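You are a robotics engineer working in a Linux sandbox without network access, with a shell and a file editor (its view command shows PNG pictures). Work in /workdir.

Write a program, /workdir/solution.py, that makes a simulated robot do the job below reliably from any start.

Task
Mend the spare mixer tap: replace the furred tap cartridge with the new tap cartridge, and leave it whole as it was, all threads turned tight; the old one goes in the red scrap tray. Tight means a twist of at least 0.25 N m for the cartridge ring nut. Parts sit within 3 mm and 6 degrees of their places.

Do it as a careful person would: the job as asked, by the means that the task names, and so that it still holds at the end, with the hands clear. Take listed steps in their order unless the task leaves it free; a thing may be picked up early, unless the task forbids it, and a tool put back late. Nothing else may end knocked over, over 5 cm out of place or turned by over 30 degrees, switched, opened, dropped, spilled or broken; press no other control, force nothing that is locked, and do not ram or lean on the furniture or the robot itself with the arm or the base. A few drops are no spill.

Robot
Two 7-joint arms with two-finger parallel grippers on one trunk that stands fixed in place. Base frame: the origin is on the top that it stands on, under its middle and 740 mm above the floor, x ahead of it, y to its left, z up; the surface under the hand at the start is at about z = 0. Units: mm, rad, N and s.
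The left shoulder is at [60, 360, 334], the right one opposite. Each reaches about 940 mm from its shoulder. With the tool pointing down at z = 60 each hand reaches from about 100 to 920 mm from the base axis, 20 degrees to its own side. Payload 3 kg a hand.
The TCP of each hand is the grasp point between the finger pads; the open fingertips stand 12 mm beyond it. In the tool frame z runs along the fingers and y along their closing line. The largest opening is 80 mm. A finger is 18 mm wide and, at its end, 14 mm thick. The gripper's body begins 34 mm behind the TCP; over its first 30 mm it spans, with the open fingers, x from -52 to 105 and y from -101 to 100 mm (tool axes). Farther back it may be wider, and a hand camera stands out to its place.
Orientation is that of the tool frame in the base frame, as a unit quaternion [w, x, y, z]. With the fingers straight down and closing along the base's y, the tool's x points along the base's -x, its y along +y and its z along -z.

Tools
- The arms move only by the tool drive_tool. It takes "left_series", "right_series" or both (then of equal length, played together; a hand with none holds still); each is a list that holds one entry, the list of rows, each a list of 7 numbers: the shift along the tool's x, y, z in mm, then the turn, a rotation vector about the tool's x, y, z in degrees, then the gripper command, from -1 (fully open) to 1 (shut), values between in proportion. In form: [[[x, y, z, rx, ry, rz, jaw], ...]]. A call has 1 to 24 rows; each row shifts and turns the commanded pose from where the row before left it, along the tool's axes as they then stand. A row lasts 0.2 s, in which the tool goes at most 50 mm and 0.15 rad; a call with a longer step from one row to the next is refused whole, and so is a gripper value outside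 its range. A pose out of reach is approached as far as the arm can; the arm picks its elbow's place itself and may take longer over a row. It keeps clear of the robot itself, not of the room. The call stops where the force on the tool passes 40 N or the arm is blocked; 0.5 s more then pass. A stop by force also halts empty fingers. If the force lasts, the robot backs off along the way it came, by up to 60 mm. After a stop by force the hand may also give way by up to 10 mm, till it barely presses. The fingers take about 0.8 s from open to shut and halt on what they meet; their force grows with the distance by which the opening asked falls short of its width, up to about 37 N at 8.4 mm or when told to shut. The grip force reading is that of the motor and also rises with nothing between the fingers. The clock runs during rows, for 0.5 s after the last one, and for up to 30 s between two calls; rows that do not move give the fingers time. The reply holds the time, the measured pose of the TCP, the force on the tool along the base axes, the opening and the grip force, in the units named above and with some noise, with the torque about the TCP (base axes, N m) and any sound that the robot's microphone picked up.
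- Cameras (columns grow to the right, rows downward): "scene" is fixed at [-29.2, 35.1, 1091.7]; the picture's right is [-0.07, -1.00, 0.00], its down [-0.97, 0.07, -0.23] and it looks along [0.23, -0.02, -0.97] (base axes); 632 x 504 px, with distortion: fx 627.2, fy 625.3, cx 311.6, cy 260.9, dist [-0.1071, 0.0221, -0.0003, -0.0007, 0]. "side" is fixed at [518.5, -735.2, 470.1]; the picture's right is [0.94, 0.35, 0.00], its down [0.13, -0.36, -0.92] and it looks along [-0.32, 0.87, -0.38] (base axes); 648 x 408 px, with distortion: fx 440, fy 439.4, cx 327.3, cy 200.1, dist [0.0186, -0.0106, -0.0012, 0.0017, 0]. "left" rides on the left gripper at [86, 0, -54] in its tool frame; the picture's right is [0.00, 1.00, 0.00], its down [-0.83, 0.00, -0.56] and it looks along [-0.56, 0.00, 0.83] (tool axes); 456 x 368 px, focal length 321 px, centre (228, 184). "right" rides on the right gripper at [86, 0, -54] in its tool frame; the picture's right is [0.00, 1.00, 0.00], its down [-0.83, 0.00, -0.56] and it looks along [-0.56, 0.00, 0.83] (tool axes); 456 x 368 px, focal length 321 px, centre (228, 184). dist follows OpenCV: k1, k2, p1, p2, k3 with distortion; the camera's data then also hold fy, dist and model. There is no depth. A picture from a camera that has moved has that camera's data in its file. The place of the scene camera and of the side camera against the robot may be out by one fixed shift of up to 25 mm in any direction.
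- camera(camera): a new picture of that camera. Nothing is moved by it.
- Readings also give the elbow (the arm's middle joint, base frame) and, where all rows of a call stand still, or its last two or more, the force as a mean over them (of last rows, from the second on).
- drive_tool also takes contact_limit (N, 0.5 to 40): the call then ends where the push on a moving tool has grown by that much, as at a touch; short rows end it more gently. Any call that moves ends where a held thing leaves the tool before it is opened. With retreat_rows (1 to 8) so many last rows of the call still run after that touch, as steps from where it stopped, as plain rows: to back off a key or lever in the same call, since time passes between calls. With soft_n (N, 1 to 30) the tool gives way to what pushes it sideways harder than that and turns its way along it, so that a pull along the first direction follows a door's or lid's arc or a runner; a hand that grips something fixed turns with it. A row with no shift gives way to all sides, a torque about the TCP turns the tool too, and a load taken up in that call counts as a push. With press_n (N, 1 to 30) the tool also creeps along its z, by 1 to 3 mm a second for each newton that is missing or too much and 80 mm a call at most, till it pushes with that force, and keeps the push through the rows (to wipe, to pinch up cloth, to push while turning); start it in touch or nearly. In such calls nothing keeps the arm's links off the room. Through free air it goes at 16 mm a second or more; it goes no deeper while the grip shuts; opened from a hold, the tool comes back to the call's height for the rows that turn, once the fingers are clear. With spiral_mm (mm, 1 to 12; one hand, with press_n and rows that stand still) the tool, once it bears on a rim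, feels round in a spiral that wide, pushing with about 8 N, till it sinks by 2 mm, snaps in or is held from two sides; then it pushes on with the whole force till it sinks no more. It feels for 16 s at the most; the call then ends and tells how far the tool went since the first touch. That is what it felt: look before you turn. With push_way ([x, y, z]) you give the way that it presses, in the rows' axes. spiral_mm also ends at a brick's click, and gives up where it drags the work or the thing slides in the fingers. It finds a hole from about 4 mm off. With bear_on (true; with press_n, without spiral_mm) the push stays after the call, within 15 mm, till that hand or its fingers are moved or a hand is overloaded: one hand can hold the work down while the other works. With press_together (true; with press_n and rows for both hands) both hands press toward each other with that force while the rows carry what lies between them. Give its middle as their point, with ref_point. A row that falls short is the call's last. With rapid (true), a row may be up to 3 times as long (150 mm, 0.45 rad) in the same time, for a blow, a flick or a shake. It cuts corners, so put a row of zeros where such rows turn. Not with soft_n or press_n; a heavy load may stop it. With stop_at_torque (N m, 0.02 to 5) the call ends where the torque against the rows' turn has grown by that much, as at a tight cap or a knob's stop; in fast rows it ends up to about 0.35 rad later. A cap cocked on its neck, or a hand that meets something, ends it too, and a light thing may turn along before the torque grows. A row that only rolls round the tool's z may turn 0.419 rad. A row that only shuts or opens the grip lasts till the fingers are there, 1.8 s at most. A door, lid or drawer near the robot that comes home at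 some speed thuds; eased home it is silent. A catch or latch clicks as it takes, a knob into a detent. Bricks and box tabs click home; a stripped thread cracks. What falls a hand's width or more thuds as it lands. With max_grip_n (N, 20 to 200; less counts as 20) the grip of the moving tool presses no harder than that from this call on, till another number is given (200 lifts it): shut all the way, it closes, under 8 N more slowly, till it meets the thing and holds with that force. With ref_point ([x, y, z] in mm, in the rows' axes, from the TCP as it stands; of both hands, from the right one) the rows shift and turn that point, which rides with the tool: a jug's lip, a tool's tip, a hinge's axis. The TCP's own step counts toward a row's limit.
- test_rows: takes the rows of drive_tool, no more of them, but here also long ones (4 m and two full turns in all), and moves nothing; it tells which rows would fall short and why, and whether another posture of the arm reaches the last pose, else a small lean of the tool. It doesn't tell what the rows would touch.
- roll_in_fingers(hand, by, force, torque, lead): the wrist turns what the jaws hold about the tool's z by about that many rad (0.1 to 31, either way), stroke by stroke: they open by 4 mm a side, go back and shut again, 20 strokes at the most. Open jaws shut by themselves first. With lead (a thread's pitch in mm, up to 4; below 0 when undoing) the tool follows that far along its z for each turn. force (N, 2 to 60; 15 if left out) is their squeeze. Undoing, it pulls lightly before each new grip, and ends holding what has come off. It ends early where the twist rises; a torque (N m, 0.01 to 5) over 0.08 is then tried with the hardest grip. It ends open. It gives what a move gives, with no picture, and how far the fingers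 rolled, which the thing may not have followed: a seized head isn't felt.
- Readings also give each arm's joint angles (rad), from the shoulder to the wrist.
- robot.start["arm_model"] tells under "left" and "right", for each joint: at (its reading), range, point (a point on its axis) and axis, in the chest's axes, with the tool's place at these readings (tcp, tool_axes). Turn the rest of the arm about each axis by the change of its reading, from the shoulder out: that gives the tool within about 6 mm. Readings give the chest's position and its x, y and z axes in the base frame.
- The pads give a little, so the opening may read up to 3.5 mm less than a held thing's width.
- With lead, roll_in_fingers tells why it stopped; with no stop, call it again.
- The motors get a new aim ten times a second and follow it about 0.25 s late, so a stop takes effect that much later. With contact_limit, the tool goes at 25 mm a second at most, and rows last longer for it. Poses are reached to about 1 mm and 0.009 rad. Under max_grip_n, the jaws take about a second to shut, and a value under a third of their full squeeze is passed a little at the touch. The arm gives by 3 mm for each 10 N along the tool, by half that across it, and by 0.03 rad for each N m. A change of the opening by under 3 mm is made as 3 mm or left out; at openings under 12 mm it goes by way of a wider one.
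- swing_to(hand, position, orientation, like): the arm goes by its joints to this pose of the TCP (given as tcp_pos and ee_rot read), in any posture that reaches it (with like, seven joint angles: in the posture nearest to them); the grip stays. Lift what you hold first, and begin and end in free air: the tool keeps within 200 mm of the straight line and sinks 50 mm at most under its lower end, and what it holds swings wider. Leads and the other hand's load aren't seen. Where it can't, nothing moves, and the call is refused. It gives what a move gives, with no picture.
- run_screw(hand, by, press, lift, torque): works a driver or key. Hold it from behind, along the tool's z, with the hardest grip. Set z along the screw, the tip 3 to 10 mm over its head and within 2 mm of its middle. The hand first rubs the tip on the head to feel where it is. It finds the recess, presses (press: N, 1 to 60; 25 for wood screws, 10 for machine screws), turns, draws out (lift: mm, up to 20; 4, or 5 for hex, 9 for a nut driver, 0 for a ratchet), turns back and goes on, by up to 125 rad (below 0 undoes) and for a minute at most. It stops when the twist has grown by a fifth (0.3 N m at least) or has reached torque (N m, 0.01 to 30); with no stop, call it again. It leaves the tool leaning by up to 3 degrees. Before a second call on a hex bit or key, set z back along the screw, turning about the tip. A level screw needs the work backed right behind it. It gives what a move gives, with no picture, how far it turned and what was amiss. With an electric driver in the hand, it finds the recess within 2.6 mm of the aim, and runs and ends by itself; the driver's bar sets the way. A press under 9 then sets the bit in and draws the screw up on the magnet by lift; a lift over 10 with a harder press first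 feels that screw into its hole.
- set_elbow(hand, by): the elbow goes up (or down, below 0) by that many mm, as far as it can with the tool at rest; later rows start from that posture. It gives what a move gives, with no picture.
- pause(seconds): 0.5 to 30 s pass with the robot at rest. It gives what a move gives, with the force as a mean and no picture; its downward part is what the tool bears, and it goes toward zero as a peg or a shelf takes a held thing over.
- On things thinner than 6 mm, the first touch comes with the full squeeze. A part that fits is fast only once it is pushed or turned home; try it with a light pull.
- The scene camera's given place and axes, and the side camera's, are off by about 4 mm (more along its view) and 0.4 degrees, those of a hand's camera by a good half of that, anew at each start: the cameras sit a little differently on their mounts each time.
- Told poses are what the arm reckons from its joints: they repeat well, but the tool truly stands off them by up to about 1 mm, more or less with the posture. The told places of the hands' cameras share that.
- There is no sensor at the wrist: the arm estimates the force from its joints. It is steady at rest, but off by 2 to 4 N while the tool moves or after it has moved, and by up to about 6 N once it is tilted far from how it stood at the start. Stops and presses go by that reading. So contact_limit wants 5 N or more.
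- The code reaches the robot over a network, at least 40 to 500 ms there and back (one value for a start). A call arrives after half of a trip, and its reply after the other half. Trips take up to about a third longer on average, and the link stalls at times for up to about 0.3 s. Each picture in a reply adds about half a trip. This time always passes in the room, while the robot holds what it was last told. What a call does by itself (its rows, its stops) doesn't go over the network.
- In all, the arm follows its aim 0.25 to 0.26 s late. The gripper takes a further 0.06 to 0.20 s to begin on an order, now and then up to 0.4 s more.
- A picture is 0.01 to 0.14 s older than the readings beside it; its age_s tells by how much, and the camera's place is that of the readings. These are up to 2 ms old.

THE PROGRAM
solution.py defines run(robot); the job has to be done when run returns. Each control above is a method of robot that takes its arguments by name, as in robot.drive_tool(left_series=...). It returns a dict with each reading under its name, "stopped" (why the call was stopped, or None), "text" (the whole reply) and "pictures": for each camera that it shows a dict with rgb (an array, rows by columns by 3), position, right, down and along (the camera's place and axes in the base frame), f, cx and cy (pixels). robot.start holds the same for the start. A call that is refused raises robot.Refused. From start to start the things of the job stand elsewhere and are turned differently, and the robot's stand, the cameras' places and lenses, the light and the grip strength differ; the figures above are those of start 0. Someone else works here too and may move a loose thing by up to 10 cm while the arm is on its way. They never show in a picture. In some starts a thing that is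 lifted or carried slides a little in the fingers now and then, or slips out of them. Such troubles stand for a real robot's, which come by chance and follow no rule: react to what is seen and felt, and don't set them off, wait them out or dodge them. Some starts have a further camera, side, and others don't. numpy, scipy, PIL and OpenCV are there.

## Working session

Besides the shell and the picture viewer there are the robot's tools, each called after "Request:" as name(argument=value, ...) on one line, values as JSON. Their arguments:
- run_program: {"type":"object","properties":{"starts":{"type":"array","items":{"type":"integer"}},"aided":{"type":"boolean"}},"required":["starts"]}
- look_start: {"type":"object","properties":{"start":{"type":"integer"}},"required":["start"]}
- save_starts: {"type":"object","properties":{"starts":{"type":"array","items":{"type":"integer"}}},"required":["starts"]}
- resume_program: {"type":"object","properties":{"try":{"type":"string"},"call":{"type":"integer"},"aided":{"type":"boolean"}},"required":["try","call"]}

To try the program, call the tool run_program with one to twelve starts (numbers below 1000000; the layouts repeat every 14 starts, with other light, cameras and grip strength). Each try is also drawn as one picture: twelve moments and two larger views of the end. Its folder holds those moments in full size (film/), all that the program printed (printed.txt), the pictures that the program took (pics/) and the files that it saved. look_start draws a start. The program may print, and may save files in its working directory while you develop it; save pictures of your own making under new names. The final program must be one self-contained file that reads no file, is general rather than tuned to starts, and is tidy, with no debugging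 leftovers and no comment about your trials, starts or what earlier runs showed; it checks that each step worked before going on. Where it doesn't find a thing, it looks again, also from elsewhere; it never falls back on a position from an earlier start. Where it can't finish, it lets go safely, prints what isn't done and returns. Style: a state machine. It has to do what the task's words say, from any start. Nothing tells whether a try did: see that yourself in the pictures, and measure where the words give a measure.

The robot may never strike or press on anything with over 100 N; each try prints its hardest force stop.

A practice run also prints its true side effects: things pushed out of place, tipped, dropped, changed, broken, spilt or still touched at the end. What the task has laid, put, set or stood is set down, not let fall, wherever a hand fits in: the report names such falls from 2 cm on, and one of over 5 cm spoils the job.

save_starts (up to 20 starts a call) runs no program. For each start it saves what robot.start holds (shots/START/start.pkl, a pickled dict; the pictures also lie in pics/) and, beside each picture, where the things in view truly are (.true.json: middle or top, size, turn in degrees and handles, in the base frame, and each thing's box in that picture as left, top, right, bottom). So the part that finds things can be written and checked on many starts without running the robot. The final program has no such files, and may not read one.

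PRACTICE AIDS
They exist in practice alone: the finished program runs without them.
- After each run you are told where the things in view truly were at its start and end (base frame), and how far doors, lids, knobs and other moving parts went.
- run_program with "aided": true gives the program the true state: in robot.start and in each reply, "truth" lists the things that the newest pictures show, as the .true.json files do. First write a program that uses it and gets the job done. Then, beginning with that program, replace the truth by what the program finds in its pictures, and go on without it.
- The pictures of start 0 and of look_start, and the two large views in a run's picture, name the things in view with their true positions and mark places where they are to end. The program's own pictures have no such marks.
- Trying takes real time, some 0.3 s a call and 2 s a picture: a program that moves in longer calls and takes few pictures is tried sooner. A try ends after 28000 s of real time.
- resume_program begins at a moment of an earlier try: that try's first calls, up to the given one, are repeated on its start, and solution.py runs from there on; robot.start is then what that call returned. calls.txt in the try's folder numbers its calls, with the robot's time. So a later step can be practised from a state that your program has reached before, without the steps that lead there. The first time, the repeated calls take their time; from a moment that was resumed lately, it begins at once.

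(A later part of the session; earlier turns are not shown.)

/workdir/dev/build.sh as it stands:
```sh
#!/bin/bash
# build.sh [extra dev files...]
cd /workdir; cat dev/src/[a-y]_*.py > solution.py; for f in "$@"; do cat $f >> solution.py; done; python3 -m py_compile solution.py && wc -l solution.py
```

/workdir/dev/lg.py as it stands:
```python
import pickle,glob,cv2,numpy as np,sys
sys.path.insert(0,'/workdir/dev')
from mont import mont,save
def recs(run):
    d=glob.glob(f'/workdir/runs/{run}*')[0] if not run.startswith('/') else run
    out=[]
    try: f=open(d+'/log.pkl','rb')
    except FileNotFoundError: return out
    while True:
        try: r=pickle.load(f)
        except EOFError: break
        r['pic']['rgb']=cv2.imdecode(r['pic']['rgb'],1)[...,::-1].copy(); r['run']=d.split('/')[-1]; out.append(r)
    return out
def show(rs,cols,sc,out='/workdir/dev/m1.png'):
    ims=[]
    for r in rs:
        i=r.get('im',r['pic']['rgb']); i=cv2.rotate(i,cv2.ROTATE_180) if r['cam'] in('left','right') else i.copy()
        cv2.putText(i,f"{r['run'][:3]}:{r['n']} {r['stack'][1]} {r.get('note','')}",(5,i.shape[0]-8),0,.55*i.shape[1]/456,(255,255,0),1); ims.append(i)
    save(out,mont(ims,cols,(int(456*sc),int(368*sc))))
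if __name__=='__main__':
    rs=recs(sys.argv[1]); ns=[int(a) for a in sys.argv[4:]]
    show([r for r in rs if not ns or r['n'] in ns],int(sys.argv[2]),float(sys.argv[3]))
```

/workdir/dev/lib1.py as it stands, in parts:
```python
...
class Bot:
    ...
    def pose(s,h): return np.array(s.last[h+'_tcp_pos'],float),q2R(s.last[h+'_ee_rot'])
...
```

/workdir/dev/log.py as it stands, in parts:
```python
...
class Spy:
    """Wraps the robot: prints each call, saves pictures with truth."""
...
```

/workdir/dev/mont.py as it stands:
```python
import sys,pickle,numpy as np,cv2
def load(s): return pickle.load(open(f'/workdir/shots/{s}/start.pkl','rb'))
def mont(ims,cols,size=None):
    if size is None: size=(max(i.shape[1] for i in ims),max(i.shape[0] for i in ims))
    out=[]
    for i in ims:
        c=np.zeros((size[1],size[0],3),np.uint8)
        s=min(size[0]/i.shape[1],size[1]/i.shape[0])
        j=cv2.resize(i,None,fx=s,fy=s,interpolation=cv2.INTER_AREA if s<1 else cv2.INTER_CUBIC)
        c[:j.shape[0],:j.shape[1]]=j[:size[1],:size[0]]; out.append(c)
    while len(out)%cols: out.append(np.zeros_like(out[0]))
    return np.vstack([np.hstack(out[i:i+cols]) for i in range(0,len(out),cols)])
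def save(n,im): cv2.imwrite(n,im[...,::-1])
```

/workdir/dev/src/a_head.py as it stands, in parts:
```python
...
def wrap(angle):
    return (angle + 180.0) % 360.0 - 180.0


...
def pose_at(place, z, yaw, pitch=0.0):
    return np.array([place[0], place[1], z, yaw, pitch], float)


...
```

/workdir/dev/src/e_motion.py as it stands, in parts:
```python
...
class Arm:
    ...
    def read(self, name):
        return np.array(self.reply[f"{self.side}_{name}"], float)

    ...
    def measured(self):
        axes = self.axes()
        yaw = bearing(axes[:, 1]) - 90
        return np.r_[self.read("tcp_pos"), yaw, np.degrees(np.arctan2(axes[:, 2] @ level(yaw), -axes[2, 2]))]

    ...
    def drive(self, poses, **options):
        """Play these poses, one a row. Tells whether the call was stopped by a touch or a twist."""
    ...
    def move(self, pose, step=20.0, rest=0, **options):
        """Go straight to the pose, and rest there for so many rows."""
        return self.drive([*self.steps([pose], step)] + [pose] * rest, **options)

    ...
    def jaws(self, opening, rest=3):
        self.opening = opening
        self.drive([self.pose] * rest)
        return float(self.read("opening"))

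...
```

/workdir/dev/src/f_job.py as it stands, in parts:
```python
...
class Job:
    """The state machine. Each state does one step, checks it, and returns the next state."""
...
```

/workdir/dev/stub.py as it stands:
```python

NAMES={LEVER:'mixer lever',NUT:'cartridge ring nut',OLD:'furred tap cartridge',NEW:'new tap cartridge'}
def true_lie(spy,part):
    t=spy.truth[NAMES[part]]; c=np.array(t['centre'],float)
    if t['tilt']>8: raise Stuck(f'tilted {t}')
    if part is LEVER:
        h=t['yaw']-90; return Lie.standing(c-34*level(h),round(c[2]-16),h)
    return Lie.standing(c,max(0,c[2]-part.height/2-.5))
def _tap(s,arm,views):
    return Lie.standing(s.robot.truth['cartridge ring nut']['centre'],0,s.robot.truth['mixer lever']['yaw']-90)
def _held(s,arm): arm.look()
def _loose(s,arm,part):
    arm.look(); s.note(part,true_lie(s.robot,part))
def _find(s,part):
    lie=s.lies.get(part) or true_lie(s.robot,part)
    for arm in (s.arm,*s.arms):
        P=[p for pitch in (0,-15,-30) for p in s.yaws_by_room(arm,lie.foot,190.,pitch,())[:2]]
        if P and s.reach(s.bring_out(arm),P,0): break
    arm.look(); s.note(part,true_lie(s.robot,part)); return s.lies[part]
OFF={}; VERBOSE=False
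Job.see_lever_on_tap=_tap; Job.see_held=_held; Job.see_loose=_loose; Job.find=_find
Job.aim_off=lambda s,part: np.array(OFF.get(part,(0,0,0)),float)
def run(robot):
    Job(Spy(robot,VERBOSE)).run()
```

Request:
run_program(starts=[28,29,30,31,32,33,34,35,36,37,38,39], aided=true)

```text
start 28: the program ran to its end; ended at 518 s after 387 calls; force stops 0; side effects: none; picture: runs/027_start28/film.png
truly, at the start (base frame, mm): new tap cartridge middle [171.0, -4.0, 34.0], turned -99.0 degrees; cartridge ring nut middle [260.0, 240.0, 96.0], turned -180.0 degrees; mixer lever middle [260.0, 274.0, 129.0], turned -180.0 degrees; scrap dish top [255.0, -260.0, 4.0], turned -90.0 degrees; leaflet middle [572.0, 45.0, 133.0], turned -94.0 degrees; third socket switch middle [809.0, -305.0, 287.0], turned to -7.0 degrees (shut -7.0, open 7.0); hobby tool box lid middle [684.0, 590.0, 167.0], turned to -0.0 degrees (shut 0.0, open 105.0)
truly, at the end (base frame, mm): new tap cartridge middle [260.0, 240.0, 95.0], turned 154.0 degrees; cartridge ring nut middle [260.0, 240.0, 96.0], turned -88.0 degrees; mixer lever middle [260.0, 274.0, 129.0], turned -180.0 degrees; furred tap cartridge middle [232.0, -282.0, 26.0], turned 120.0 degrees; scrap dish top [255.0, -260.0, 4.0], turned -90.0 degrees; fourth socket switch middle [809.0, -335.0, 287.0], turned to 7.0 degrees (shut -7.0, open 7.0); third socket switch middle [809.0, -305.0, 287.0], turned to -7.0 degrees (shut -7.0, open 7.0)
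truly, parts that move: third socket switch turns from -7 (shut) to 7 (open) degrees: -7 at the start, -7 to -7 on the way, -7 at the end; hobby tool box lid turns from 0 (shut) to 105 (open) degrees: -0 at the start, -0 to -0 on the way, -0 at the end; fourth socket switch turns from -7 (shut) to 7 (open) degrees: 7 at the start, 7 to 7 on the way, 7 at the end
FAIL 163 old_out the right arm was stopped: out of reach

start 29: the program ran to its end; ended at 609 s after 427 calls; force stops 1, the hardest at 40 N; side effects: none; picture: runs/027_start29/film.png
truly, at the start (base frame, mm): new tap cartridge middle [250.0, 476.0, 34.0], turned -90.0 degrees; cartridge ring nut middle [354.0, 339.0, 96.0], turned 135.0 degrees; mixer lever middle [377.0, 363.0, 129.0], turned 135.0 degrees; scrap dish top [162.0, 190.0, 4.0], turned 37.0 degrees; leaflet middle [380.0, 26.0, 133.0], turned -134.0 degrees
truly, at the end (base frame, mm): new tap cartridge middle [354.0, 339.0, 95.0], turned -126.0 degrees; cartridge ring nut middle [354.0, 339.0, 96.0], turned -114.0 degrees; mixer lever middle [378.0, 363.0, 129.0], turned 135.0 degrees; furred tap cartridge middle [169.0, 191.0, 38.0], turned 71.0 degrees; scrap dish top [162.0, 190.0, 4.0], turned 37.0 degrees; leaflet middle [380.0, 26.0, 133.0], turned -134.0 degrees; third socket switch middle [356.0, -434.0, 287.0], turned to -7.0 degrees (shut -7.0, open 7.0); fourth socket switch middle [335.0, -455.0, 287.0], turned to 7.0 degrees (shut -7.0, open 7.0)
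truly, parts that move: third socket switch turns from -7 (shut) to 7 (open) degrees: -7 at the start, -7 to -7 on the way, -7 at the end; fourth socket switch turns from -7 (shut) to 7 (open) degrees: 7 at the start, 7 to 7 on the way, 7 at the end; hobby tool box lid turns from 0 (shut) to 105 (open) degrees: -0 at the start, -0 to -0 on the way, -0 at the end
SLID 138 ring nut [ 0.8  0.6 -1.7] tilt 0 o 49.5
FAIL 414 lever_on the left arm was stopped: stopped in row 2 (left hand): the force on the tool passed its limit at 40 N (the readings are

start 30: the program crashed; ended at 72 s after 81 calls; force stops 0; side effects: none; picture: runs/027_start30/film.png
truly, at the start (base frame, mm): new tap cartridge middle [336.0, 303.0, 34.0], turned -82.0 degrees; cartridge ring nut middle [210.0, 290.0, 96.0], turned 180.0 degrees; mixer lever middle [210.0, 324.0, 129.0], turned 180.0 degrees; scrap dish top [205.0, -210.0, 4.0], turned -90.0 degrees; leaflet middle [547.0, 103.0, 133.0], turned -82.0 degrees; hobby tool box lid middle [634.0, 640.0, 167.0], turned to -0.0 degrees (shut 0.0, open 105.0); third socket switch middle [758.0, -255.0, 287.0], turned to -7.0 degrees (shut -7.0, open 7.0)
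truly, at the end (base frame, mm): new tap cartridge middle [336.0, 303.0, 34.0], turned -82.0 degrees; cartridge ring nut middle [210.0, 290.0, 96.0], turned 180.0 degrees; mixer lever middle [210.0, 324.0, 129.0], turned 180.0 degrees; scrap dish top [205.0, -210.0, 4.0], turned -90.0 degrees; fourth socket switch middle [758.0, -285.0, 287.0], turned to 7.0 degrees (shut -7.0, open 7.0); third socket switch middle [758.0, -255.0, 287.0], turned to -7.0 degrees (shut -7.0, open 7.0)
truly, parts that move: hobby tool box lid turns from 0 (shut) to 105 (open) degrees: -0 at the start, -0 to -0 on the way, -0 at the end; third socket switch turns from -7 (shut) to 7 (open) degrees: -7 at the start, -7 to -7 on the way, -7 at the end; fourth socket switch turns from -7 (shut) to 7 (open) degrees: 7 at the start, 7 to 7 on the way, 7 at the end
FAIL 78 measure_tap the tap is out of reach
Traceback (most recent call last):
  File "solution.py", line 1102, in run
    Job(Spy(robot,VERBOSE)).run()
    ~~~~~~~~~~~~~~~~~~~~~~~~~~~^^
  File "solution.py", line 1115, in _run
    try: order[k](); k+=1
         ~~~~~~~~^^
  File "solution.py", line 665, in lever_off
    self.grip_on_tap(LEVER, [self.grasp(LEVER, seated, turn) for turn in self.lever_turns(arm)])
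    ~~~~~~~~~~~~~~~~^^^^^^^^^^^^^^^^^^^^^^^^^^^^^^^^^^^^^^^^^^^^^^^^^^^^^^^^^^^^^^^^^^^^^^^^^^^^
  File "solution.py", line 870, in grip_on_tap
    back = max(self.top + 25 - poses[0][2], 45)
               ^^^^^^^^
AttributeError: 'Job' object has no attribute 'top'. Did you mean: 'tap'?

start 31: the program crashed; ended at 71 s after 81 calls; force stops 0; side effects: none; picture: runs/027_start31/film.png
truly, at the start (base frame, mm): new tap cartridge middle [148.0, 132.0, 34.0], turned -26.0 degrees; cartridge ring nut middle [210.0, 290.0, 96.0], turned 180.0 degrees; mixer lever middle [210.0, 324.0, 129.0], turned 180.0 degrees; scrap dish top [205.0, -210.0, 4.0], turned -90.0 degrees; hobby tool box lid middle [634.0, 640.0, 167.0], turned to -0.0 degrees (shut 0.0, open 105.0); leaflet middle [515.0, 194.0, 133.0], turned -78.0 degrees; hobby tool box middle [635.0, 640.0, 62.0], turned -90.0 degrees
truly, at the end (base frame, mm): new tap cartridge middle [148.0, 132.0, 34.0], turned -26.0 degrees; cartridge ring nut middle [210.0, 290.0, 96.0], turned 180.0 degrees; mixer lever middle [210.0, 324.0, 129.0], turned 180.0 degrees; scrap dish top [205.0, -210.0, 4.0], turned -90.0 degrees
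truly, parts that move: hobby tool box lid turns from 0 (shut) to 105 (open) degrees: -0 at the start, -0 to -0 on the way, -0 at the end; third socket switch turns from -7 (shut) to 7 (open) degrees: -7 at the start, -7 to -7 on the way, -7 at the end
FAIL 78 measure_tap the tap is out of reach
Traceback (most recent call last):
  File "solution.py", line 1102, in run
    Job(Spy(robot,VERBOSE)).run()
    ~~~~~~~~~~~~~~~~~~~~~~~~~~~^^
  File "solution.py", line 1115, in _run
    try: order[k](); k+=1
         ~~~~~~~~^^
  File "solution.py", line 665, in lever_off
    self.grip_on_tap(LEVER, [self.grasp(LEVER, seated, turn) for turn in self.lever_turns(arm)])
    ~~~~~~~~~~~~~~~~^^^^^^^^^^^^^^^^^^^^^^^^^^^^^^^^^^^^^^^^^^^^^^^^^^^^^^^^^^^^^^^^^^^^^^^^^^^^
  File "solution.py", line 870, in grip_on_tap
    back = max(self.top + 25 - poses[0][2], 45)
               ^^^^^^^^
AttributeError: 'Job' object has no attribute 'top'. Did you mean: 'tap'?

start 32: the program crashed; ended at 61 s after 81 calls; force stops 0; side effects: none; picture: runs/027_start32/film.png
truly, at the start (base frame, mm): new tap cartridge middle [216.0, 175.0, 34.0], turned -125.0 degrees; cartridge ring nut middle [210.0, 290.0, 96.0], turned 180.0 degrees; mixer lever middle [210.0, 324.0, 129.0], turned 180.0 degrees; scrap dish top [205.0, -210.0, 4.0], turned -90.0 degrees; leaflet middle [576.0, 159.0, 133.0], turned -79.0 degrees; third socket switch middle [758.0, -255.0, 287.0], turned to -7.0 degrees (shut -7.0, open 7.0); hobby tool box lid middle [634.0, 640.0, 167.0], turned to -0.0 degrees (shut 0.0, open 105.0); fourth socket switch middle [758.0, -285.0, 287.0], turned to 7.0 degrees (shut -7.0, open 7.0)
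truly, at the end (base frame, mm): new tap cartridge middle [216.0, 175.0, 34.0], turned -125.0 degrees; cartridge ring nut middle [210.0, 290.0, 96.0], turned 180.0 degrees; mixer lever middle [210.0, 324.0, 129.0], turned 180.0 degrees; scrap dish top [205.0, -210.0, 4.0], turned -90.0 degrees; third socket switch middle [758.0, -255.0, 287.0], turned to -7.0 degrees (shut -7.0, open 7.0)
truly, parts that move: third socket switch turns from -7 (shut) to 7 (open) degrees: -7 at the start, -7 to -7 on the way, -7 at the end; hobby tool box lid turns from 0 (shut) to 105 (open) degrees: -0 at the start, -0 to -0 on the way, -0 at the end; fourth socket switch turns from -7 (shut) to 7 (open) degrees: 7 at the start, 7 to 7 on the way, 7 at the end
FAIL 78 measure_tap the tap is out of reach
Traceback (most recent call last):
  File "solution.py", line 1102, in run
    Job(Spy(robot,VERBOSE)).run()
    ~~~~~~~~~~~~~~~~~~~~~~~~~~~^^
  File "solution.py", line 1115, in _run
    try: order[k](); k+=1
         ~~~~~~~~^^
  File "solution.py", line 665, in lever_off
    self.grip_on_tap(LEVER, [self.grasp(LEVER, seated, turn) for turn in self.lever_turns(arm)])
    ~~~~~~~~~~~~~~~~^^^^^^^^^^^^^^^^^^^^^^^^^^^^^^^^^^^^^^^^^^^^^^^^^^^^^^^^^^^^^^^^^^^^^^^^^^^^
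  File "solution.py", line 870, in grip_on_tap
    back = max(self.top + 25 - poses[0][2], 45)
               ^^^^^^^^
AttributeError: 'Job' object has no attribute 'top'. Did you mean: 'tap'?

start 33: the program ran to its end; ended at 571 s after 412 calls; force stops 0; side effects: none; picture: runs/027_start33/film.png
truly, at the start (base frame, mm): new tap cartridge middle [128.0, 31.0, 34.0], turned 96.0 degrees; cartridge ring nut middle [260.0, 240.0, 96.0], turned 180.0 degrees; mixer lever middle [260.0, 274.0, 129.0], turned 180.0 degrees; scrap dish top [255.0, -260.0, 4.0], turned -90.0 degrees; hobby tool box lid middle [684.0, 590.0, 167.0], turned to -0.0 degrees (shut 0.0, open 105.0); leaflet middle [632.0, 127.0, 133.0], turned -105.0 degrees; hobby tool box middle [685.0, 590.0, 62.0], turned -90.0 degrees; third socket switch middle [808.0, -305.0, 287.0], turned to -7.0 degrees (shut -7.0, open 7.0)
truly, at the end (base frame, mm): new tap cartridge middle [260.0, 240.0, 95.0], turned 86.0 degrees; cartridge ring nut middle [260.0, 240.0, 96.0], turned -29.0 degrees; mixer lever middle [260.0, 274.0, 129.0], turned -179.0 degrees; furred tap cartridge middle [264.0, -255.0, 38.0], turned 139.0 degrees; scrap dish top [255.0, -260.0, 4.0], turned -90.0 degrees; fourth socket switch middle [808.0, -335.0, 287.0], turned to 7.0 degrees (shut -7.0, open 7.0); third socket switch middle [808.0, -305.0, 287.0], turned to -7.0 degrees (shut -7.0, open 7.0)
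truly, parts that move: hobby tool box lid turns from 0 (shut) to 105 (open) degrees: -0 at the start, -0 to -0 on the way, -0 at the end; third socket switch turns from -7 (shut) to 7 (open) degrees: -7 at the start, -7 to -7 on the way, -7 at the end; fourth socket switch turns from -7 (shut) to 7 (open) degrees: 7 at the start, 7 to 7 on the way, 7 at the end

start 34: the program ran to its end; ended at 585 s after 384 calls; force stops 1, the hardest at 47 N; side effects: none; picture: runs/027_start34/film.png
truly, at the start (base frame, mm): new tap cartridge middle [193.0, -54.0, 34.0], turned -52.0 degrees; cartridge ring nut middle [260.0, 140.0, 96.0], turned 180.0 degrees; mixer lever middle [260.0, 174.0, 129.0], turned 180.0 degrees; scrap dish top [255.0, -360.0, 4.0], turned -90.0 degrees; hobby tool box lid middle [684.0, 490.0, 167.0], turned to -0.0 degrees (shut 0.0, open 105.0); leaflet middle [564.0, 36.0, 133.0], turned -98.0 degrees; hobby tool box middle [685.0, 490.0, 62.0], turned -90.0 degrees
truly, at the end (base frame, mm): new tap cartridge middle [260.0, 140.0, 95.0], turned -7.0 degrees; cartridge ring nut middle [260.0, 140.0, 96.0], turned -65.0 degrees; mixer lever middle [261.0, 174.0, 129.0], turned 179.0 degrees; furred tap cartridge middle [256.0, -359.0, 38.0], turned 120.0 degrees; scrap dish top [255.0, -360.0, 4.0], turned -90.0 degrees
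truly, parts that move: hobby tool box lid turns from 0 (shut) to 105 (open) degrees: -0 at the start, -0 to -0 on the way, -0 at the end; fourth socket switch turns from -7 (shut) to 7 (open) degrees: 7 at the start, 7 to 7 on the way, 7 at the end
FAIL 343 nut_on the right arm was stopped: stopped in row 3 (right hand): the force on the tool passed its limit at 47 N (the readings a

start 35: the program ran to its end; ended at 643 s after 412 calls; force stops 0; side effects: none; picture: runs/027_start35/film.png
truly, at the start (base frame, mm): new tap cartridge middle [103.0, 79.0, 34.0], turned 28.0 degrees; cartridge ring nut middle [260.0, 140.0, 96.0], turned -180.0 degrees; mixer lever middle [260.0, 174.0, 129.0], turned -180.0 degrees; scrap dish top [255.0, -360.0, 4.0], turned -90.0 degrees; leaflet middle [553.0, -47.0, 133.0], turned -87.0 degrees; third socket switch middle [809.0, -405.0, 287.0], turned to -7.0 degrees (shut -7.0, open 7.0); fourth socket switch middle [809.0, -435.0, 287.0], turned to 7.0 degrees (shut -7.0, open 7.0); hobby tool box lid middle [684.0, 490.0, 167.0], turned to -0.0 degrees (shut 0.0, open 105.0)
truly, at the end (base frame, mm): new tap cartridge middle [260.0, 140.0, 95.0], turned 20.0 degrees; cartridge ring nut middle [260.0, 140.0, 96.0], turned 29.0 degrees; mixer lever middle [260.0, 174.0, 129.0], turned 180.0 degrees; furred tap cartridge middle [257.0, -360.0, 38.0], turned 124.0 degrees; scrap dish top [255.0, -360.0, 4.0], turned -90.0 degrees; fourth socket switch middle [809.0, -435.0, 287.0], turned to 7.0 degrees (shut -7.0, open 7.0); third socket switch middle [809.0, -405.0, 287.0], turned to -7.0 degrees (shut -7.0, open 7.0)
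truly, parts that move: third socket switch turns from -7 (shut) to 7 (open) degrees: -7 at the start, -7 to -7 on the way, -7 at the end; fourth socket switch turns from -7 (shut) to 7 (open) degrees: 7 at the start, 7 to 7 on the way, 7 at the end; hobby tool box lid turns from 0 (shut) to 105 (open) degrees: -0 at the start, -0 to -0 on the way, -0 at the end

start 36: the program ran to its end; ended at 409 s after 467 calls; force stops 0; side effects: none; picture: runs/027_start36/film.png
truly, at the start (base frame, mm): new tap cartridge middle [138.0, 120.0, 34.0], turned 155.0 degrees; cartridge ring nut middle [260.0, 240.0, 96.0], turned 180.0 degrees; mixer lever middle [260.0, 274.0, 129.0], turned 180.0 degrees; scrap dish top [255.0, -260.0, 4.0], turned -90.0 degrees; hobby tool box lid middle [684.0, 590.0, 167.0], turned to -0.0 degrees (shut 0.0, open 105.0); leaflet middle [560.0, 53.0, 133.0], turned -83.0 degrees; hobby tool box middle [685.0, 590.0, 62.0], turned -90.0 degrees
truly, at the end (base frame, mm): new tap cartridge middle [260.0, 241.0, 95.0], turned 146.0 degrees; cartridge ring nut middle [260.0, 240.0, 100.0], turned 159.0 degrees; mixer lever middle [309.0, 84.0, 16.0], turned 131.0 degrees; furred tap cartridge middle [264.0, -252.0, 38.0], turned 138.0 degrees; scrap dish top [255.0, -260.0, 4.0], turned -90.0 degrees; leaflet middle [560.0, 53.0, 133.0], turned -83.0 degrees
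truly, parts that move: hobby tool box lid turns from 0 (shut) to 105 (open) degrees: -0 at the start, -0 to -0 on the way, -0 at the end; third socket switch turns from -7 (shut) to 7 (open) degrees: -7 at the start, -7 to -7 on the way, -7 at the end; fourth socket switch turns from -7 (shut) to 7 (open) degrees: 7 at the start, 7 to 7 on the way, 7 at the end
DROP 220 ring nut ['nut_on', 'fetch', 'pick'] [ 378.4  352.1   90.2 -173.9   -0. ] t 318.4 stopped in row 4
   -> [385.0, 347.0, 13.0] yaw -86.0 tilt 0 z[0.0, 25.0]
SLID 248 ring nut [ 0.9 -0.3  4.3] tilt 0 o 48.6
FAIL 257 nut_on the right arm was stopped: out of reach
FAIL 417 lever_on the lever is out of reach
FAIL 465 finish the right arm cannot withdraw

start 37: the program ran to its end; ended at 400 s after 362 calls; force stops 0; side effects: none; picture: runs/027_start37/film.png
truly, at the start (base frame, mm): new tap cartridge middle [385.0, 228.0, 34.0], turned -133.0 degrees; cartridge ring nut middle [260.0, 140.0, 96.0], turned 180.0 degrees; mixer lever middle [260.0, 174.0, 129.0], turned 180.0 degrees; scrap dish top [185.0, -42.0, 4.0], turned -96.0 degrees; hobby tool box lid middle [684.0, 490.0, 167.0], turned to -0.0 degrees (shut 0.0, open 105.0); leaflet middle [619.0, 41.0, 133.0], turned -107.0 degrees; hobby tool box middle [685.0, 490.0, 62.0], turned -90.0 degrees
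truly, at the end (base frame, mm): new tap cartridge middle [260.0, 140.0, 95.0], turned 113.0 degrees; cartridge ring nut middle [260.0, 140.0, 101.0], turned -69.0 degrees; mixer lever middle [413.0, 72.0, 16.0], turned 105.0 degrees; furred tap cartridge middle [195.0, -25.0, 38.0], turned 180.0 degrees; scrap dish top [185.0, -42.0, 4.0], turned -96.0 degrees; red scrap tray middle [185.0, -42.0, 13.0], turned -96.0 degrees; leaflet middle [619.0, 41.0, 133.0], turned -107.0 degrees
truly, parts that move: hobby tool box lid turns from 0 (shut) to 105 (open) degrees: -0 at the start, -0 to -0 on the way, -0 at the end; third socket switch turns from -7 (shut) to 7 (open) degrees: -7 at the start, -7 to -7 on the way, -7 at the end
FAIL 225 nut_on the right arm was stopped: out of reach
FAIL 307 lever_on the right arm cannot withdraw
FAIL 360 finish the right arm cannot withdraw

start 38: the program ran to its end; ended at 421 s after 440 calls; force stops 0; side effects: none; picture: runs/027_start38/film.png
truly, at the start (base frame, mm): new tap cartridge middle [190.0, 71.0, 34.0], turned 102.0 degrees; cartridge ring nut middle [260.0, 240.0, 96.0], turned 180.0 degrees; mixer lever middle [260.0, 274.0, 129.0], turned 180.0 degrees; scrap dish top [255.0, -260.0, 4.0], turned -90.0 degrees; leaflet middle [551.0, 40.0, 133.0], turned -93.0 degrees; hobby tool box lid middle [684.0, 590.0, 167.0], turned to -0.0 degrees (shut 0.0, open 105.0); hobby tool box middle [685.0, 590.0, 62.0], turned -90.0 degrees
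truly, at the end (base frame, mm): new tap cartridge middle [260.0, 240.0, 95.0], turned 101.0 degrees; cartridge ring nut middle [260.0, 240.0, 100.0], turned -179.0 degrees; mixer lever middle [348.0, 95.0, 16.0], turned 127.0 degrees; furred tap cartridge middle [262.0, -262.0, 38.0], turned 148.0 degrees; scrap dish top [255.0, -260.0, 4.0], turned -90.0 degrees; leaflet middle [551.0, 40.0, 133.0], turned -93.0 degrees
truly, parts that move: hobby tool box lid turns from 0 (shut) to 105 (open) degrees: -0 at the start, -0 to -0 on the way, -0 at the end; third socket switch turns from -7 (shut) to 7 (open) degrees: -7 at the start, -7 to -7 on the way, -7 at the end; fourth socket switch turns from -7 (shut) to 7 (open) degrees: 7 at the start, 7 to 7 on the way, 7 at the end
FAIL 230 nut_on the right arm was stopped: out of reach
FAIL 390 lever_on the lever is out of reach
FAIL 438 finish the right arm cannot withdraw

start 39: the program ran to its end; ended at 450 s after 296 calls; force stops 1, the hardest at 41 N; side effects: none; picture: runs/027_start39/film.png
truly, at the start (base frame, mm): new tap cartridge middle [280.0, 215.0, 34.0], turned -126.0 degrees; cartridge ring nut middle [354.0, 339.0, 96.0], turned 135.0 degrees; mixer lever middle [377.0, 363.0, 129.0], turned 135.0 degrees; scrap dish top [158.0, 157.0, 4.0], turned -112.0 degrees; leaflet middle [417.0, 32.0, 133.0], turned -151.0 degrees
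truly, at the end (base frame, mm): new tap cartridge middle [354.0, 339.0, 95.0], turned -116.0 degrees; cartridge ring nut middle [499.0, 208.0, 13.0], turned 146.0 degrees; mixer lever middle [377.0, 363.0, 129.0], turned 135.0 degrees; furred tap cartridge middle [166.0, 141.0, 38.0], turned 75.0 degrees; scrap dish top [158.0, 157.0, 4.0], turned -112.0 degrees; leaflet middle [418.0, 29.0, 133.0], turned -152.0 degrees
truly, parts that move: hobby tool box lid turns from 0 (shut) to 105 (open) degrees: -0 at the start, -0 to -0 on the way, -0 at the end
DROP 140 ring nut ['nut_off', 'park', 'travel'] [465.8 344.7 154.1  13.   -0.2] t 238.3 stopped in row 5
   -> [499.0, 208.0, 13.0] yaw 146.0 tilt 180 z[0.0, 25.0]
DROP 184 new cartridge ['new_in', 'fetch', 'shift'] [280.2 215.1 128.6 -33.2 -14.9] t 288.4 stopped in row 4
   -> [278.0, 212.0, 34.0] yaw -131.0 tilt 0 z[0.0, 68.0]
FAIL 253 nut_on tilted {'name': 'cartridge ring nut', 'centre': [499.0, 208.0, 13.0], 'size': [50.0, 50.0, 25.0], 'yaw': 146.0, 'tilt': 
FAIL 283 lever_on the left arm was stopped: stopped in row 3 (left hand): the force on the tool passed its limit at 41 N (the readings are
```

```bash
cd /workdir; ls runs/027_start37; sed -n 220,226p runs/027_start37/calls.txt | cut -c1-260; python3 - <<'E'
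import sys; sys.path.insert(0,'dev')
from lg import *
np.set_printoptions(precision=2,suppress=True,linewidth=200)
for run,n in (('027_start37',225),('027_start38',230),('027_start28',163),('027_start34',343),('027_start29',414)):
    rs=[r for r in recs(run) if n-22<r['n']<=n+12 and r['cam']!='scene']
    print(run)
    for r in rs[-4:]:
        h=r['cam']; d=r['rd']; print('  ',r['n'],r['stack'][1:3],np.array(d[h+'_tcp_pos']),np.array(d[h+'_joint angles']),d[h+'_wrist_force'],d[h+'_opening'])
E
```

```text
calls.txt
film
film.png
log.pkl
pics
printed.txt
solution.py
220 346.3 s camera
221 347.8 s drive_tool
222 350.8 s drive_tool
223 351.7 s drive_tool
224 352.9 s drive_tool
225 357.2 s drive_tool
226 358.8 s drive_tool
027_start37
   211 ['_held', 'pick'] [140.4 134.8  14.2] [ 1.34  0.52  0.06  2.34 -0.09  0.28  0.84] [1.2, -0.3, 1.7] 48.9
   216 ['_held', 'lower_onto_tap'] [260.3 140.6 165.8] [ 0.93  0.23  0.26  2.26 -0.09  0.66 -1.77] [-2.3, 0.0, 0.2] 48.9
   218 ['lower_onto_tap', 'nut_on'] [260.2 140.7 149.6] [ 0.93  0.26  0.25  2.26 -0.11  0.63 -1.76] [-0.3, -0.2, 0.8] 48.9
   220 ['lower_onto_tap', 'nut_on'] [259.6 140.1 107.4] [ 0.94  0.36  0.24  2.26 -0.15  0.55 -1.73] [-0.3, -0.7, 0.0] 48.9
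027_start38
   216 ['_held', 'pick'] [392.4 338.4  13. ] [ 0.98  1.21  0.26  0.99 -0.29  0.97 -1.72] [-1.8, 0.3, -1.3] 48.9
   221 ['_held', 'lower_onto_tap'] [259.3 240.3 163.7] [ 0.9   0.49  0.38  1.89 -0.24  0.81 -1.67] [0.2, 0.3, -2.9] 48.9
   223 ['lower_onto_tap', 'nut_on'] [259.3 240.6 147.9] [ 0.91  0.52  0.37  1.89 -0.26  0.79 -1.66] [-1.9, 1.0, -2.0] 48.9
   225 ['lower_onto_tap', 'nut_on'] [259.9 239.9 101.5] [ 0.92  0.6   0.35  1.89 -0.3   0.71 -1.64] [-1.0, 0.6, 0.1] 48.9
027_start28
   159 ['_held', 'pull_off'] [259.9 240.8 172.9] [ 1.08  0.45  0.18  1.89 -0.11  0.81  0.08] [-1.9, -0.2, -2.2] 22.8
   162 ['lay_in_tray', 'old_out'] [ 277.4 -245.9  147.2] [ 1.26 -0.74 -1.04  3.03 -0.81  0.95  0.56] [0.2, -1.2, -0.1] 22.8
   170 ['_find', 'fetch'] [168.3  -0.4 190.5] [ 1.88 -0.33 -0.65  2.77 -0.32  0.66  0.23] [-0.8, -2.1, -0.8] 80.0
   174 ['_loose', 'pick'] [171.4  -3.8 116.3] [ 2.31 -0.07 -1.08  2.81 -0.17  0.37 -1.71] [-1.0, -1.0, -1.0] 59.0
027_start34
   342 ['nut_on', '_run'] [261.  131.6  97. ] [ 1.08  0.36  0.1   2.28 -0.06  0.52 -0.42] [0.8, -27.1, 9.2] 49.1
   349 ['_find', 'fetch'] [140.2 134.  189.8] [ 1.2   0.08  0.21  2.38 -0.02  0.68  0.01] [2.2, -0.4, -0.8] 79.7
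   353 ['_loose', 'pick'] [139.5 133.8  99.8] [ 1.14  0.29  0.25  2.4  -0.15  0.46 -0.99] [1.1, 0.7, 0.2] 79.7
   355 ['_loose', 'pick'] [139.7 134.   44.1] [ 1.18  0.44  0.2   2.37 -0.23  0.34 -0.92] [3.7, 0.3, 0.4] 79.7
027_start29
   406 ['_held', 'lower_onto_tap'] [354.9 339.7 164.5] [-0.28 -0.49  0.46  3.03  0.39  0.59  0.6 ] [-0.2, 1.2, -1.6] 42.1
   408 ['lower_onto_tap', 'lever_on'] [355.  339.9 148.7] [-0.35 -0.43  0.56  3.03  0.47  0.53  0.55] [0.4, 1.2, -0.7] 42.1
   410 ['lower_onto_tap', 'lever_on'] [354.5 339.7 128.8] [-0.4  -0.34  0.62  3.04  0.49  0.43  0.53] [-0.7, 1.2, 1.0] 42.1
   417 ['finish', '_run'] [353.6 339.8 197.7] [-0.39 -0.67  0.59  3.    0.51  0.78  0.5 ] [0.6, 1.9, 0.4] 80.0
```

```bash
cd /workdir; grep -h -i "roll" runs/0{0,1}*/printed.txt | cut -c1-420 | head -20
```

```text
  -> None | t: 119.5 ; right_tcp_pos: [259.7, 240.0, 101.5] ; right_ee_rot: [0.002, 0.574, 0.819, 0.001] ; right_wrist_force: [0.5, 0.7, 1.2] ; right_mean force: [0.5, 0.63, 1.16] ; right_ft_torque: [0.06, 0.04, -0.04] ; right_opening: 74.3 ; right_gripper_force: 0.0 ; right_joint angles: [0.426, 0.86, 0.923, 1.84, -0.876, 0.911, -3.29] ; right_elbow: [280.2, -187.8, 501.9] ; fingers rolled: -16.074 ; strokes: 7
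roll           t333.2 p[260.1 239.7  96.1] e[-0.3  0.1 -0.6] r[ -0.11   0.04 -11.31] F[1.07, -0.31, 1.14] M[-0.04, 0.15, 0.0] o74.9 g0.0 the twist at the wrist rose to the torque asked for ['fingers rolled: 0.017', 'strokes: 2']
```

```bash
cd /workdir; python3 - <<'E'
import sys; sys.path.insert(0,'dev')
from lg import *
np.set_printoptions(precision=2,suppress=True,linewidth=250)
for run in ('027_start28','027_start29','027_start33','027_start34','027_start35'):
    rs=[r for r in recs(run) if r['stack'][1]=='nut_on']
    h=rs[0]['cam']; print(run,rs[0]['n'],rs[0]['rd'][h+'_gripper_force'])
    print(' Mz ',' '.join('%5.2f'%r['rd'][h+'_ft_torque'][2] for r in rs))
    y=np.array([[t['yaw'] for t in r['truth'] if 'nut' in t['name']][0] for r in rs]); print(' dya',' '.join('%5.0f'%v for v in np.r_[0,(np.diff(y)+180)%360-180]))
    c=np.array([t['centre'] for t in rs[0]['truth'] if 'nut' in t['name']][0][:2])
    print(' off',' '.join('%5.1f'%np.linalg.norm(r['rd'][h+'_tcp_pos'][:2]-c) for r in rs))
    print(' z  ',' '.join('%5.1f'%r['rd'][h+'_tcp_pos'][2] for r in rs))
E
```

```text
027_start28 270 28.6
 Mz  -0.25 -0.29  0.05 -0.02 -0.35  0.15  0.22  0.22  0.02 -0.32  0.06  0.00  0.33  0.00  0.02  0.07  0.27  0.12  0.18 -0.06  0.24  0.19  0.34  0.49 -0.08  0.14  0.26  0.29  0.44 -0.12
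 dya     0   -20   -20   -20   -20   -15    -4    -3     0     0    -1     0     0    -2    -1    -1    -2     0     0     0     0     0    -3     0     0     0     0     0    -1     0
 off   0.3   0.3   0.3   0.3   0.3   0.3   0.8   0.4   0.2   0.5   0.8   0.8   3.1   0.6   2.5   1.3   0.6   1.5   0.1   0.1   0.6   1.1   0.4   0.5   0.3   0.3   3.6   0.9   2.2   1.0
 z    97.4  97.3  97.3  97.2  97.1  97.1  97.3  97.1  97.0  96.9  96.9  96.9  97.5  97.5  97.4  97.4  97.4  97.5  97.3  97.4  97.5  97.4  97.5  97.9  97.5  97.6  97.4  97.3  97.6  98.2
027_start29 308 29.7
 Mz  -0.02  0.00  0.07  0.06 -0.06  0.29  0.80 -0.08  0.26  0.25  0.42  0.46  0.22  0.13  0.19  0.39  0.38  0.52  0.02  0.16  0.22  0.34  0.45  0.40  0.06  0.09  0.04  0.40  0.39  0.49
 dya     0   -20   -20   -20   -20   -17   -10    -2    -2     0     0     0     0     0    -1     0     0     0     0     0     0     0     0     0     0     0     0     0    -1     0
 off   0.2   0.1   0.1   0.2   0.3   0.8   0.1   2.1   0.6   0.6   0.4   0.4   0.5   3.9   0.1   0.5   0.5   0.7   0.4   0.9   0.8   1.1   0.6   0.8   0.6   0.8   0.8   1.1   0.7   0.9
 z    97.4  97.3  97.3  97.2  97.1  97.2  97.4  97.2  97.3  97.3  97.7  97.2  97.2  97.2  97.2  97.2  97.6  97.4  97.6  97.8  97.8  97.7  97.9  97.6  97.4  97.8  98.0  97.7  97.9  97.8
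027_start33 293 43.9
 Mz   0.02  0.09  0.17  0.00  0.11  0.58  0.44  0.43  0.62  0.36  0.77  0.70  0.27  0.73  0.47  0.58  0.87  0.41  0.68  0.61  0.90  0.76 -0.08  0.49  0.65  0.44  0.77  0.64  0.08  0.21
 dya     0   -20   -20   -21   -20   -18    -5     0     0     0    -1     0    -1     0     0     0    -1    -3     0    -1     0     0     0    -3     0     0     0     0     0    -1
 off   0.5   0.5   0.7   0.7   0.7   0.3   0.6   0.8   0.9   0.6   0.1   0.5   3.9   0.4   1.1   2.1   0.8   1.4   2.6   0.1   0.6   0.4   0.4   1.5   1.2   2.3   1.2   0.9   0.2   2.8
 z    97.4  97.3  97.4  97.3  97.1  97.1  96.8  96.7  96.9  96.8  96.8  96.9  97.5  97.6  97.4  97.9  97.8  97.7  97.6  97.5  98.5  98.4  97.7  97.7  97.7  97.6  97.7  97.7  97.5  97.8
027_start34 271 36.7
 Mz  -0.07 -0.19 -0.18 -0.12 -0.01  0.37  0.32  0.72 -0.02  0.42  0.25  0.48  0.25 -0.14 -0.08  0.23  0.05  0.19  0.18 -0.14 -0.02  0.28  0.32  0.47  0.21  0.04  0.14  1.10
 dya     0   -20   -20   -20   -20   -18    -3    -4    -5     0     0    -1     0     0     0     0     0     0     0    -1     0     0     0     0     0    -1     0     0
 off   0.5   0.5   0.5   0.5   0.6   1.0   0.1   0.1   1.2   0.4   0.6   0.3   0.1   0.3   3.7   0.1   0.4   0.3   0.0   0.4   2.6   0.9   0.3   0.3   0.7   0.3   3.6   8.5
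 z    96.6  96.5  96.4  96.4  96.3  96.3  97.7  97.2  97.0  97.1  97.4  97.5  97.4  97.4  97.1  97.3  97.3  97.3  97.4  97.3  97.3  97.3  97.3  97.3  97.3  97.3  97.0  97.0
027_start35 292 35.3
 Mz   0.02 -0.25 -0.09 -0.07 -0.11  0.45  0.30  0.40  0.36  0.48 -0.25 -0.33  0.33  0.44  0.11  0.11 -0.04  0.19  0.47 -0.07 -0.12  0.23  0.25  0.11  0.43  0.06 -0.04  0.21  0.28  0.30
 dya     0   -20   -20   -20   -20   -19    -3     0    -3     0     0     0    -1     0    -5    -1     0     0     0     0    -1    -1     0     0     0     0    -1     0     0     0
 off   0.3   0.3   0.2   0.2   0.2   0.1   0.6   0.2   0.2   0.1   0.1   0.5   0.2   0.3   0.3   0.1   0.3   0.3   0.4   0.5   3.2   0.4   0.2   0.5   1.3   0.4   2.9   0.4   0.4   0.6
 z    97.2  97.1  97.0  96.9  96.9  96.8  96.4  96.3  96.1  95.8  95.9  96.9  97.5  97.3  97.3  96.9  96.7  96.6  97.5  97.6  97.7  97.3  97.3  97.5  97.4  97.5  97.5  97.4  96.9  96.7
```

```bash
cd /workdir; sed -n 264,272p runs/027_start28/calls.txt; cat > dev/x1.py <<'E'

def run(robot):
    spy=Spy(robot,False); j=Job(spy); A=j.arms[1]; A.opening=0.
    def yaw():
        spy.camera(camera='right'); return spy.truth['cartridge ring nut']['yaw']
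    print(A.measured(),A.read('opening'),A.read('joint angles'),yaw())
    for tq in (0.35,0.35,0.5,0.8):
        r=spy.roll_in_fingers(hand='right',by=6.,force=60,torque=tq,lead=1.5); A.reply=r
        print(tq,r['t'],r['stopped'],[l for l in r['text'].split('\n') if not l.startswith(('chest','left_','right_','t:','stopped'))],A.measured(),A.read('opening'),yaw())
    A.pose=A.measured(); A.move(pose_at((260,240),97.3,A.pose[3]),rest=2); A.jaws(0.,5); print('grip',yaw())
    for sgn,n in ((1,14),(-1,16)):
      for k in range(n):
        A.move(A.pose+[0,0,0,sgn*2,0],rest=1); m=[A.read('ft_torque')[2]]
        for _ in range(3): A.drive([A.pose]); m.append(A.read('ft_torque')[2])
        print(sgn,'cmd %.1f lag %.1f'%(A.pose[3],wrap(A.measured()[3]-A.pose[3])),np.round(m,2).tolist(),yaw())
E
dev/build.sh dev/log.py dev/stub.py dev/x1.py
```

```text
264 397.1 s drive_tool
265 398.0 s drive_tool
266 399.2 s drive_tool
267 401.1 s drive_tool
268 402.9 s drive_tool
269 404.1 s drive_tool
270 404.3 s camera
271 405.6 s drive_tool
272 405.7 s camera
1117 solution.py
```

Request:
resume_program(try="027_start28", call=268, aided=true)

```text
start 28: the program ran to its end; ended at 598 s after 162 calls; force stops 0; side effects: mixer nut is still touched; picture: runs/028_start28/film.png
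truly, at the start (base frame, mm): new tap cartridge middle [171.0, -4.0, 34.0], turned -99.0 degrees; cartridge ring nut middle [260.0, 240.0, 96.0], turned -180.0 degrees; mixer lever middle [260.0, 274.0, 129.0], turned -180.0 degrees; scrap dish top [255.0, -260.0, 4.0], turned -90.0 degrees; leaflet middle [572.0, 45.0, 133.0], turned -94.0 degrees; third socket switch middle [809.0, -305.0, 287.0], turned to -7.0 degrees (shut -7.0, open 7.0); hobby tool box lid middle [684.0, 590.0, 167.0], turned to -0.0 degrees (shut 0.0, open 105.0)
truly, at the end (base frame, mm): new tap cartridge middle [260.0, 240.0, 95.0], turned 155.0 degrees; cartridge ring nut middle [260.0, 240.0, 97.0], turned -81.0 degrees; mixer lever middle [350.0, 115.0, 16.0], turned 147.0 degrees; furred tap cartridge middle [232.0, -282.0, 26.0], turned 120.0 degrees; scrap dish top [255.0, -260.0, 4.0], turned -90.0 degrees; leaflet middle [572.0, 45.0, 133.0], turned -94.0 degrees
truly, parts that move: third socket switch turns from -7 (shut) to 7 (open) degrees: -7 at the start, -7 to -7 on the way, -7 at the end; hobby tool box lid turns from 0 (shut) to 105 (open) degrees: -0 at the start, -0 to -0 on the way, -0 at the end; fourth socket switch turns from -7 (shut) to 7 (open) degrees: 7 at the start, 7 to 7 on the way, 7 at the end
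[ 259.8  240.    97.5 -183.6    0.1] 49.5 [ 1.2  0.6  0.   1.9  0.   0.7 -1.8] 45.0
0.35 420.6 the twist at the wrist rose to the torque asked for ['fingers rolled: 2.042', 'strokes: 3'] [ 259.8  240.2   97.  -266.5    0.5] 74.8 -76.0
0.35 433.8 the twist at the wrist rose to the torque asked for ['fingers rolled: 0.017', 'strokes: 2'] [ 259.7  240.6   96.9 -267.1    0.6] 73.8 -77.0
0.5 447.1 the twist at the wrist rose to the torque asked for ['fingers rolled: 0.017', 'strokes: 2'] [ 259.7  241.1   96.6 -268.3    0.6] 73.8 -78.0
0.8 480.9 None ['fingers rolled: 6.004', 'strokes: 4'] [ 260.9  239.9   98.2 -250.8    0.8] 73.8 -82.0
grip -82.0
1 cmd -248.8 lag -0.3 [-1.07, -0.49, -0.74, -0.7] -81.0
1 cmd -246.8 lag -0.5 [-0.95, -0.77, -0.39, -0.75] -81.0
1 cmd -244.8 lag -0.5 [-0.61, -0.46, -0.73, -0.72] -80.0
1 cmd -242.8 lag -0.6 [-0.61, -0.67, -0.35, -0.22] -80.0
1 cmd -240.8 lag -0.1 [-0.59, -0.46, -0.41, -0.38] -80.0
1 cmd -238.8 lag -0.5 [-0.33, -0.14, -0.26, -0.45] -79.0
1 cmd -236.8 lag -0.4 [-0.59, -0.28, -0.5, -0.52] -79.0
1 cmd -234.8 lag -0.2 [-0.61, -0.18, -0.3, -0.44] -79.0
1 cmd -232.8 lag -0.1 [-0.36, -0.42, -0.47, -0.03] -79.0
1 cmd -230.8 lag -0.1 [-0.73, -0.6, -0.46, -0.59] -79.0
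1 cmd -228.8 lag 0.0 [-0.47, -0.48, -0.31, -0.14] -79.0
1 cmd -226.8 lag 0.2 [-0.48, -0.16, -0.22, -0.32] -79.0
1 cmd -224.8 lag -0.1 [-0.37, -0.62, -0.1, -0.25] -78.0
1 cmd -222.8 lag -0.4 [-0.92, -0.72, -0.46, -0.36] -78.0
-1 cmd -224.8 lag 0.5 [0.15, 0.06, -0.01, 0.09] -78.0
-1 cmd -226.8 lag 0.5 [0.49, 0.13, 0.25, 0.0] -78.0
-1 cmd -228.8 lag 0.4 [0.26, 0.0, 0.17, -0.09] -79.0
-1 cmd -230.8 lag 0.5 [0.32, 0.03, 0.27, -0.12] -79.0
-1 cmd -232.8 lag 0.3 [0.32, 0.1, -0.03, 0.15] -79.0
-1 cmd -234.8 lag 0.5 [0.2, -0.16, -0.01, -0.11] -79.0
-1 cmd -236.8 lag 0.1 [0.34, 0.22, 0.21, 0.11] -79.0
-1 cmd -238.8 lag 0.1 [0.03, -0.11, -0.32, -0.34] -79.0
-1 cmd -240.8 lag 0.1 [-0.08, -0.38, -0.13, -0.15] -79.0
-1 cmd -242.8 lag 0.1 [-0.18, -0.25, -0.02, -0.03] -80.0
-1 cmd -244.8 lag -0.1 [0.07, 0.0, -0.15, -0.32] -80.0
-1 cmd -246.8 lag -0.1 [-0.03, -0.26, -0.28, -0.28] -80.0
-1 cmd -248.8 lag 0.4 [0.56, 0.21, 0.21, -0.01] -80.0
-1 cmd -250.8 lag 0.5 [0.75, 0.1, 0.38, 0.54] -80.0
-1 cmd -252.8 lag 0.6 [0.91, 0.57, 0.26, -0.1] -81.0
-1 cmd -254.8 lag 0.4 [0.51, 0.48, 0.37, 0.29] -81.0
```

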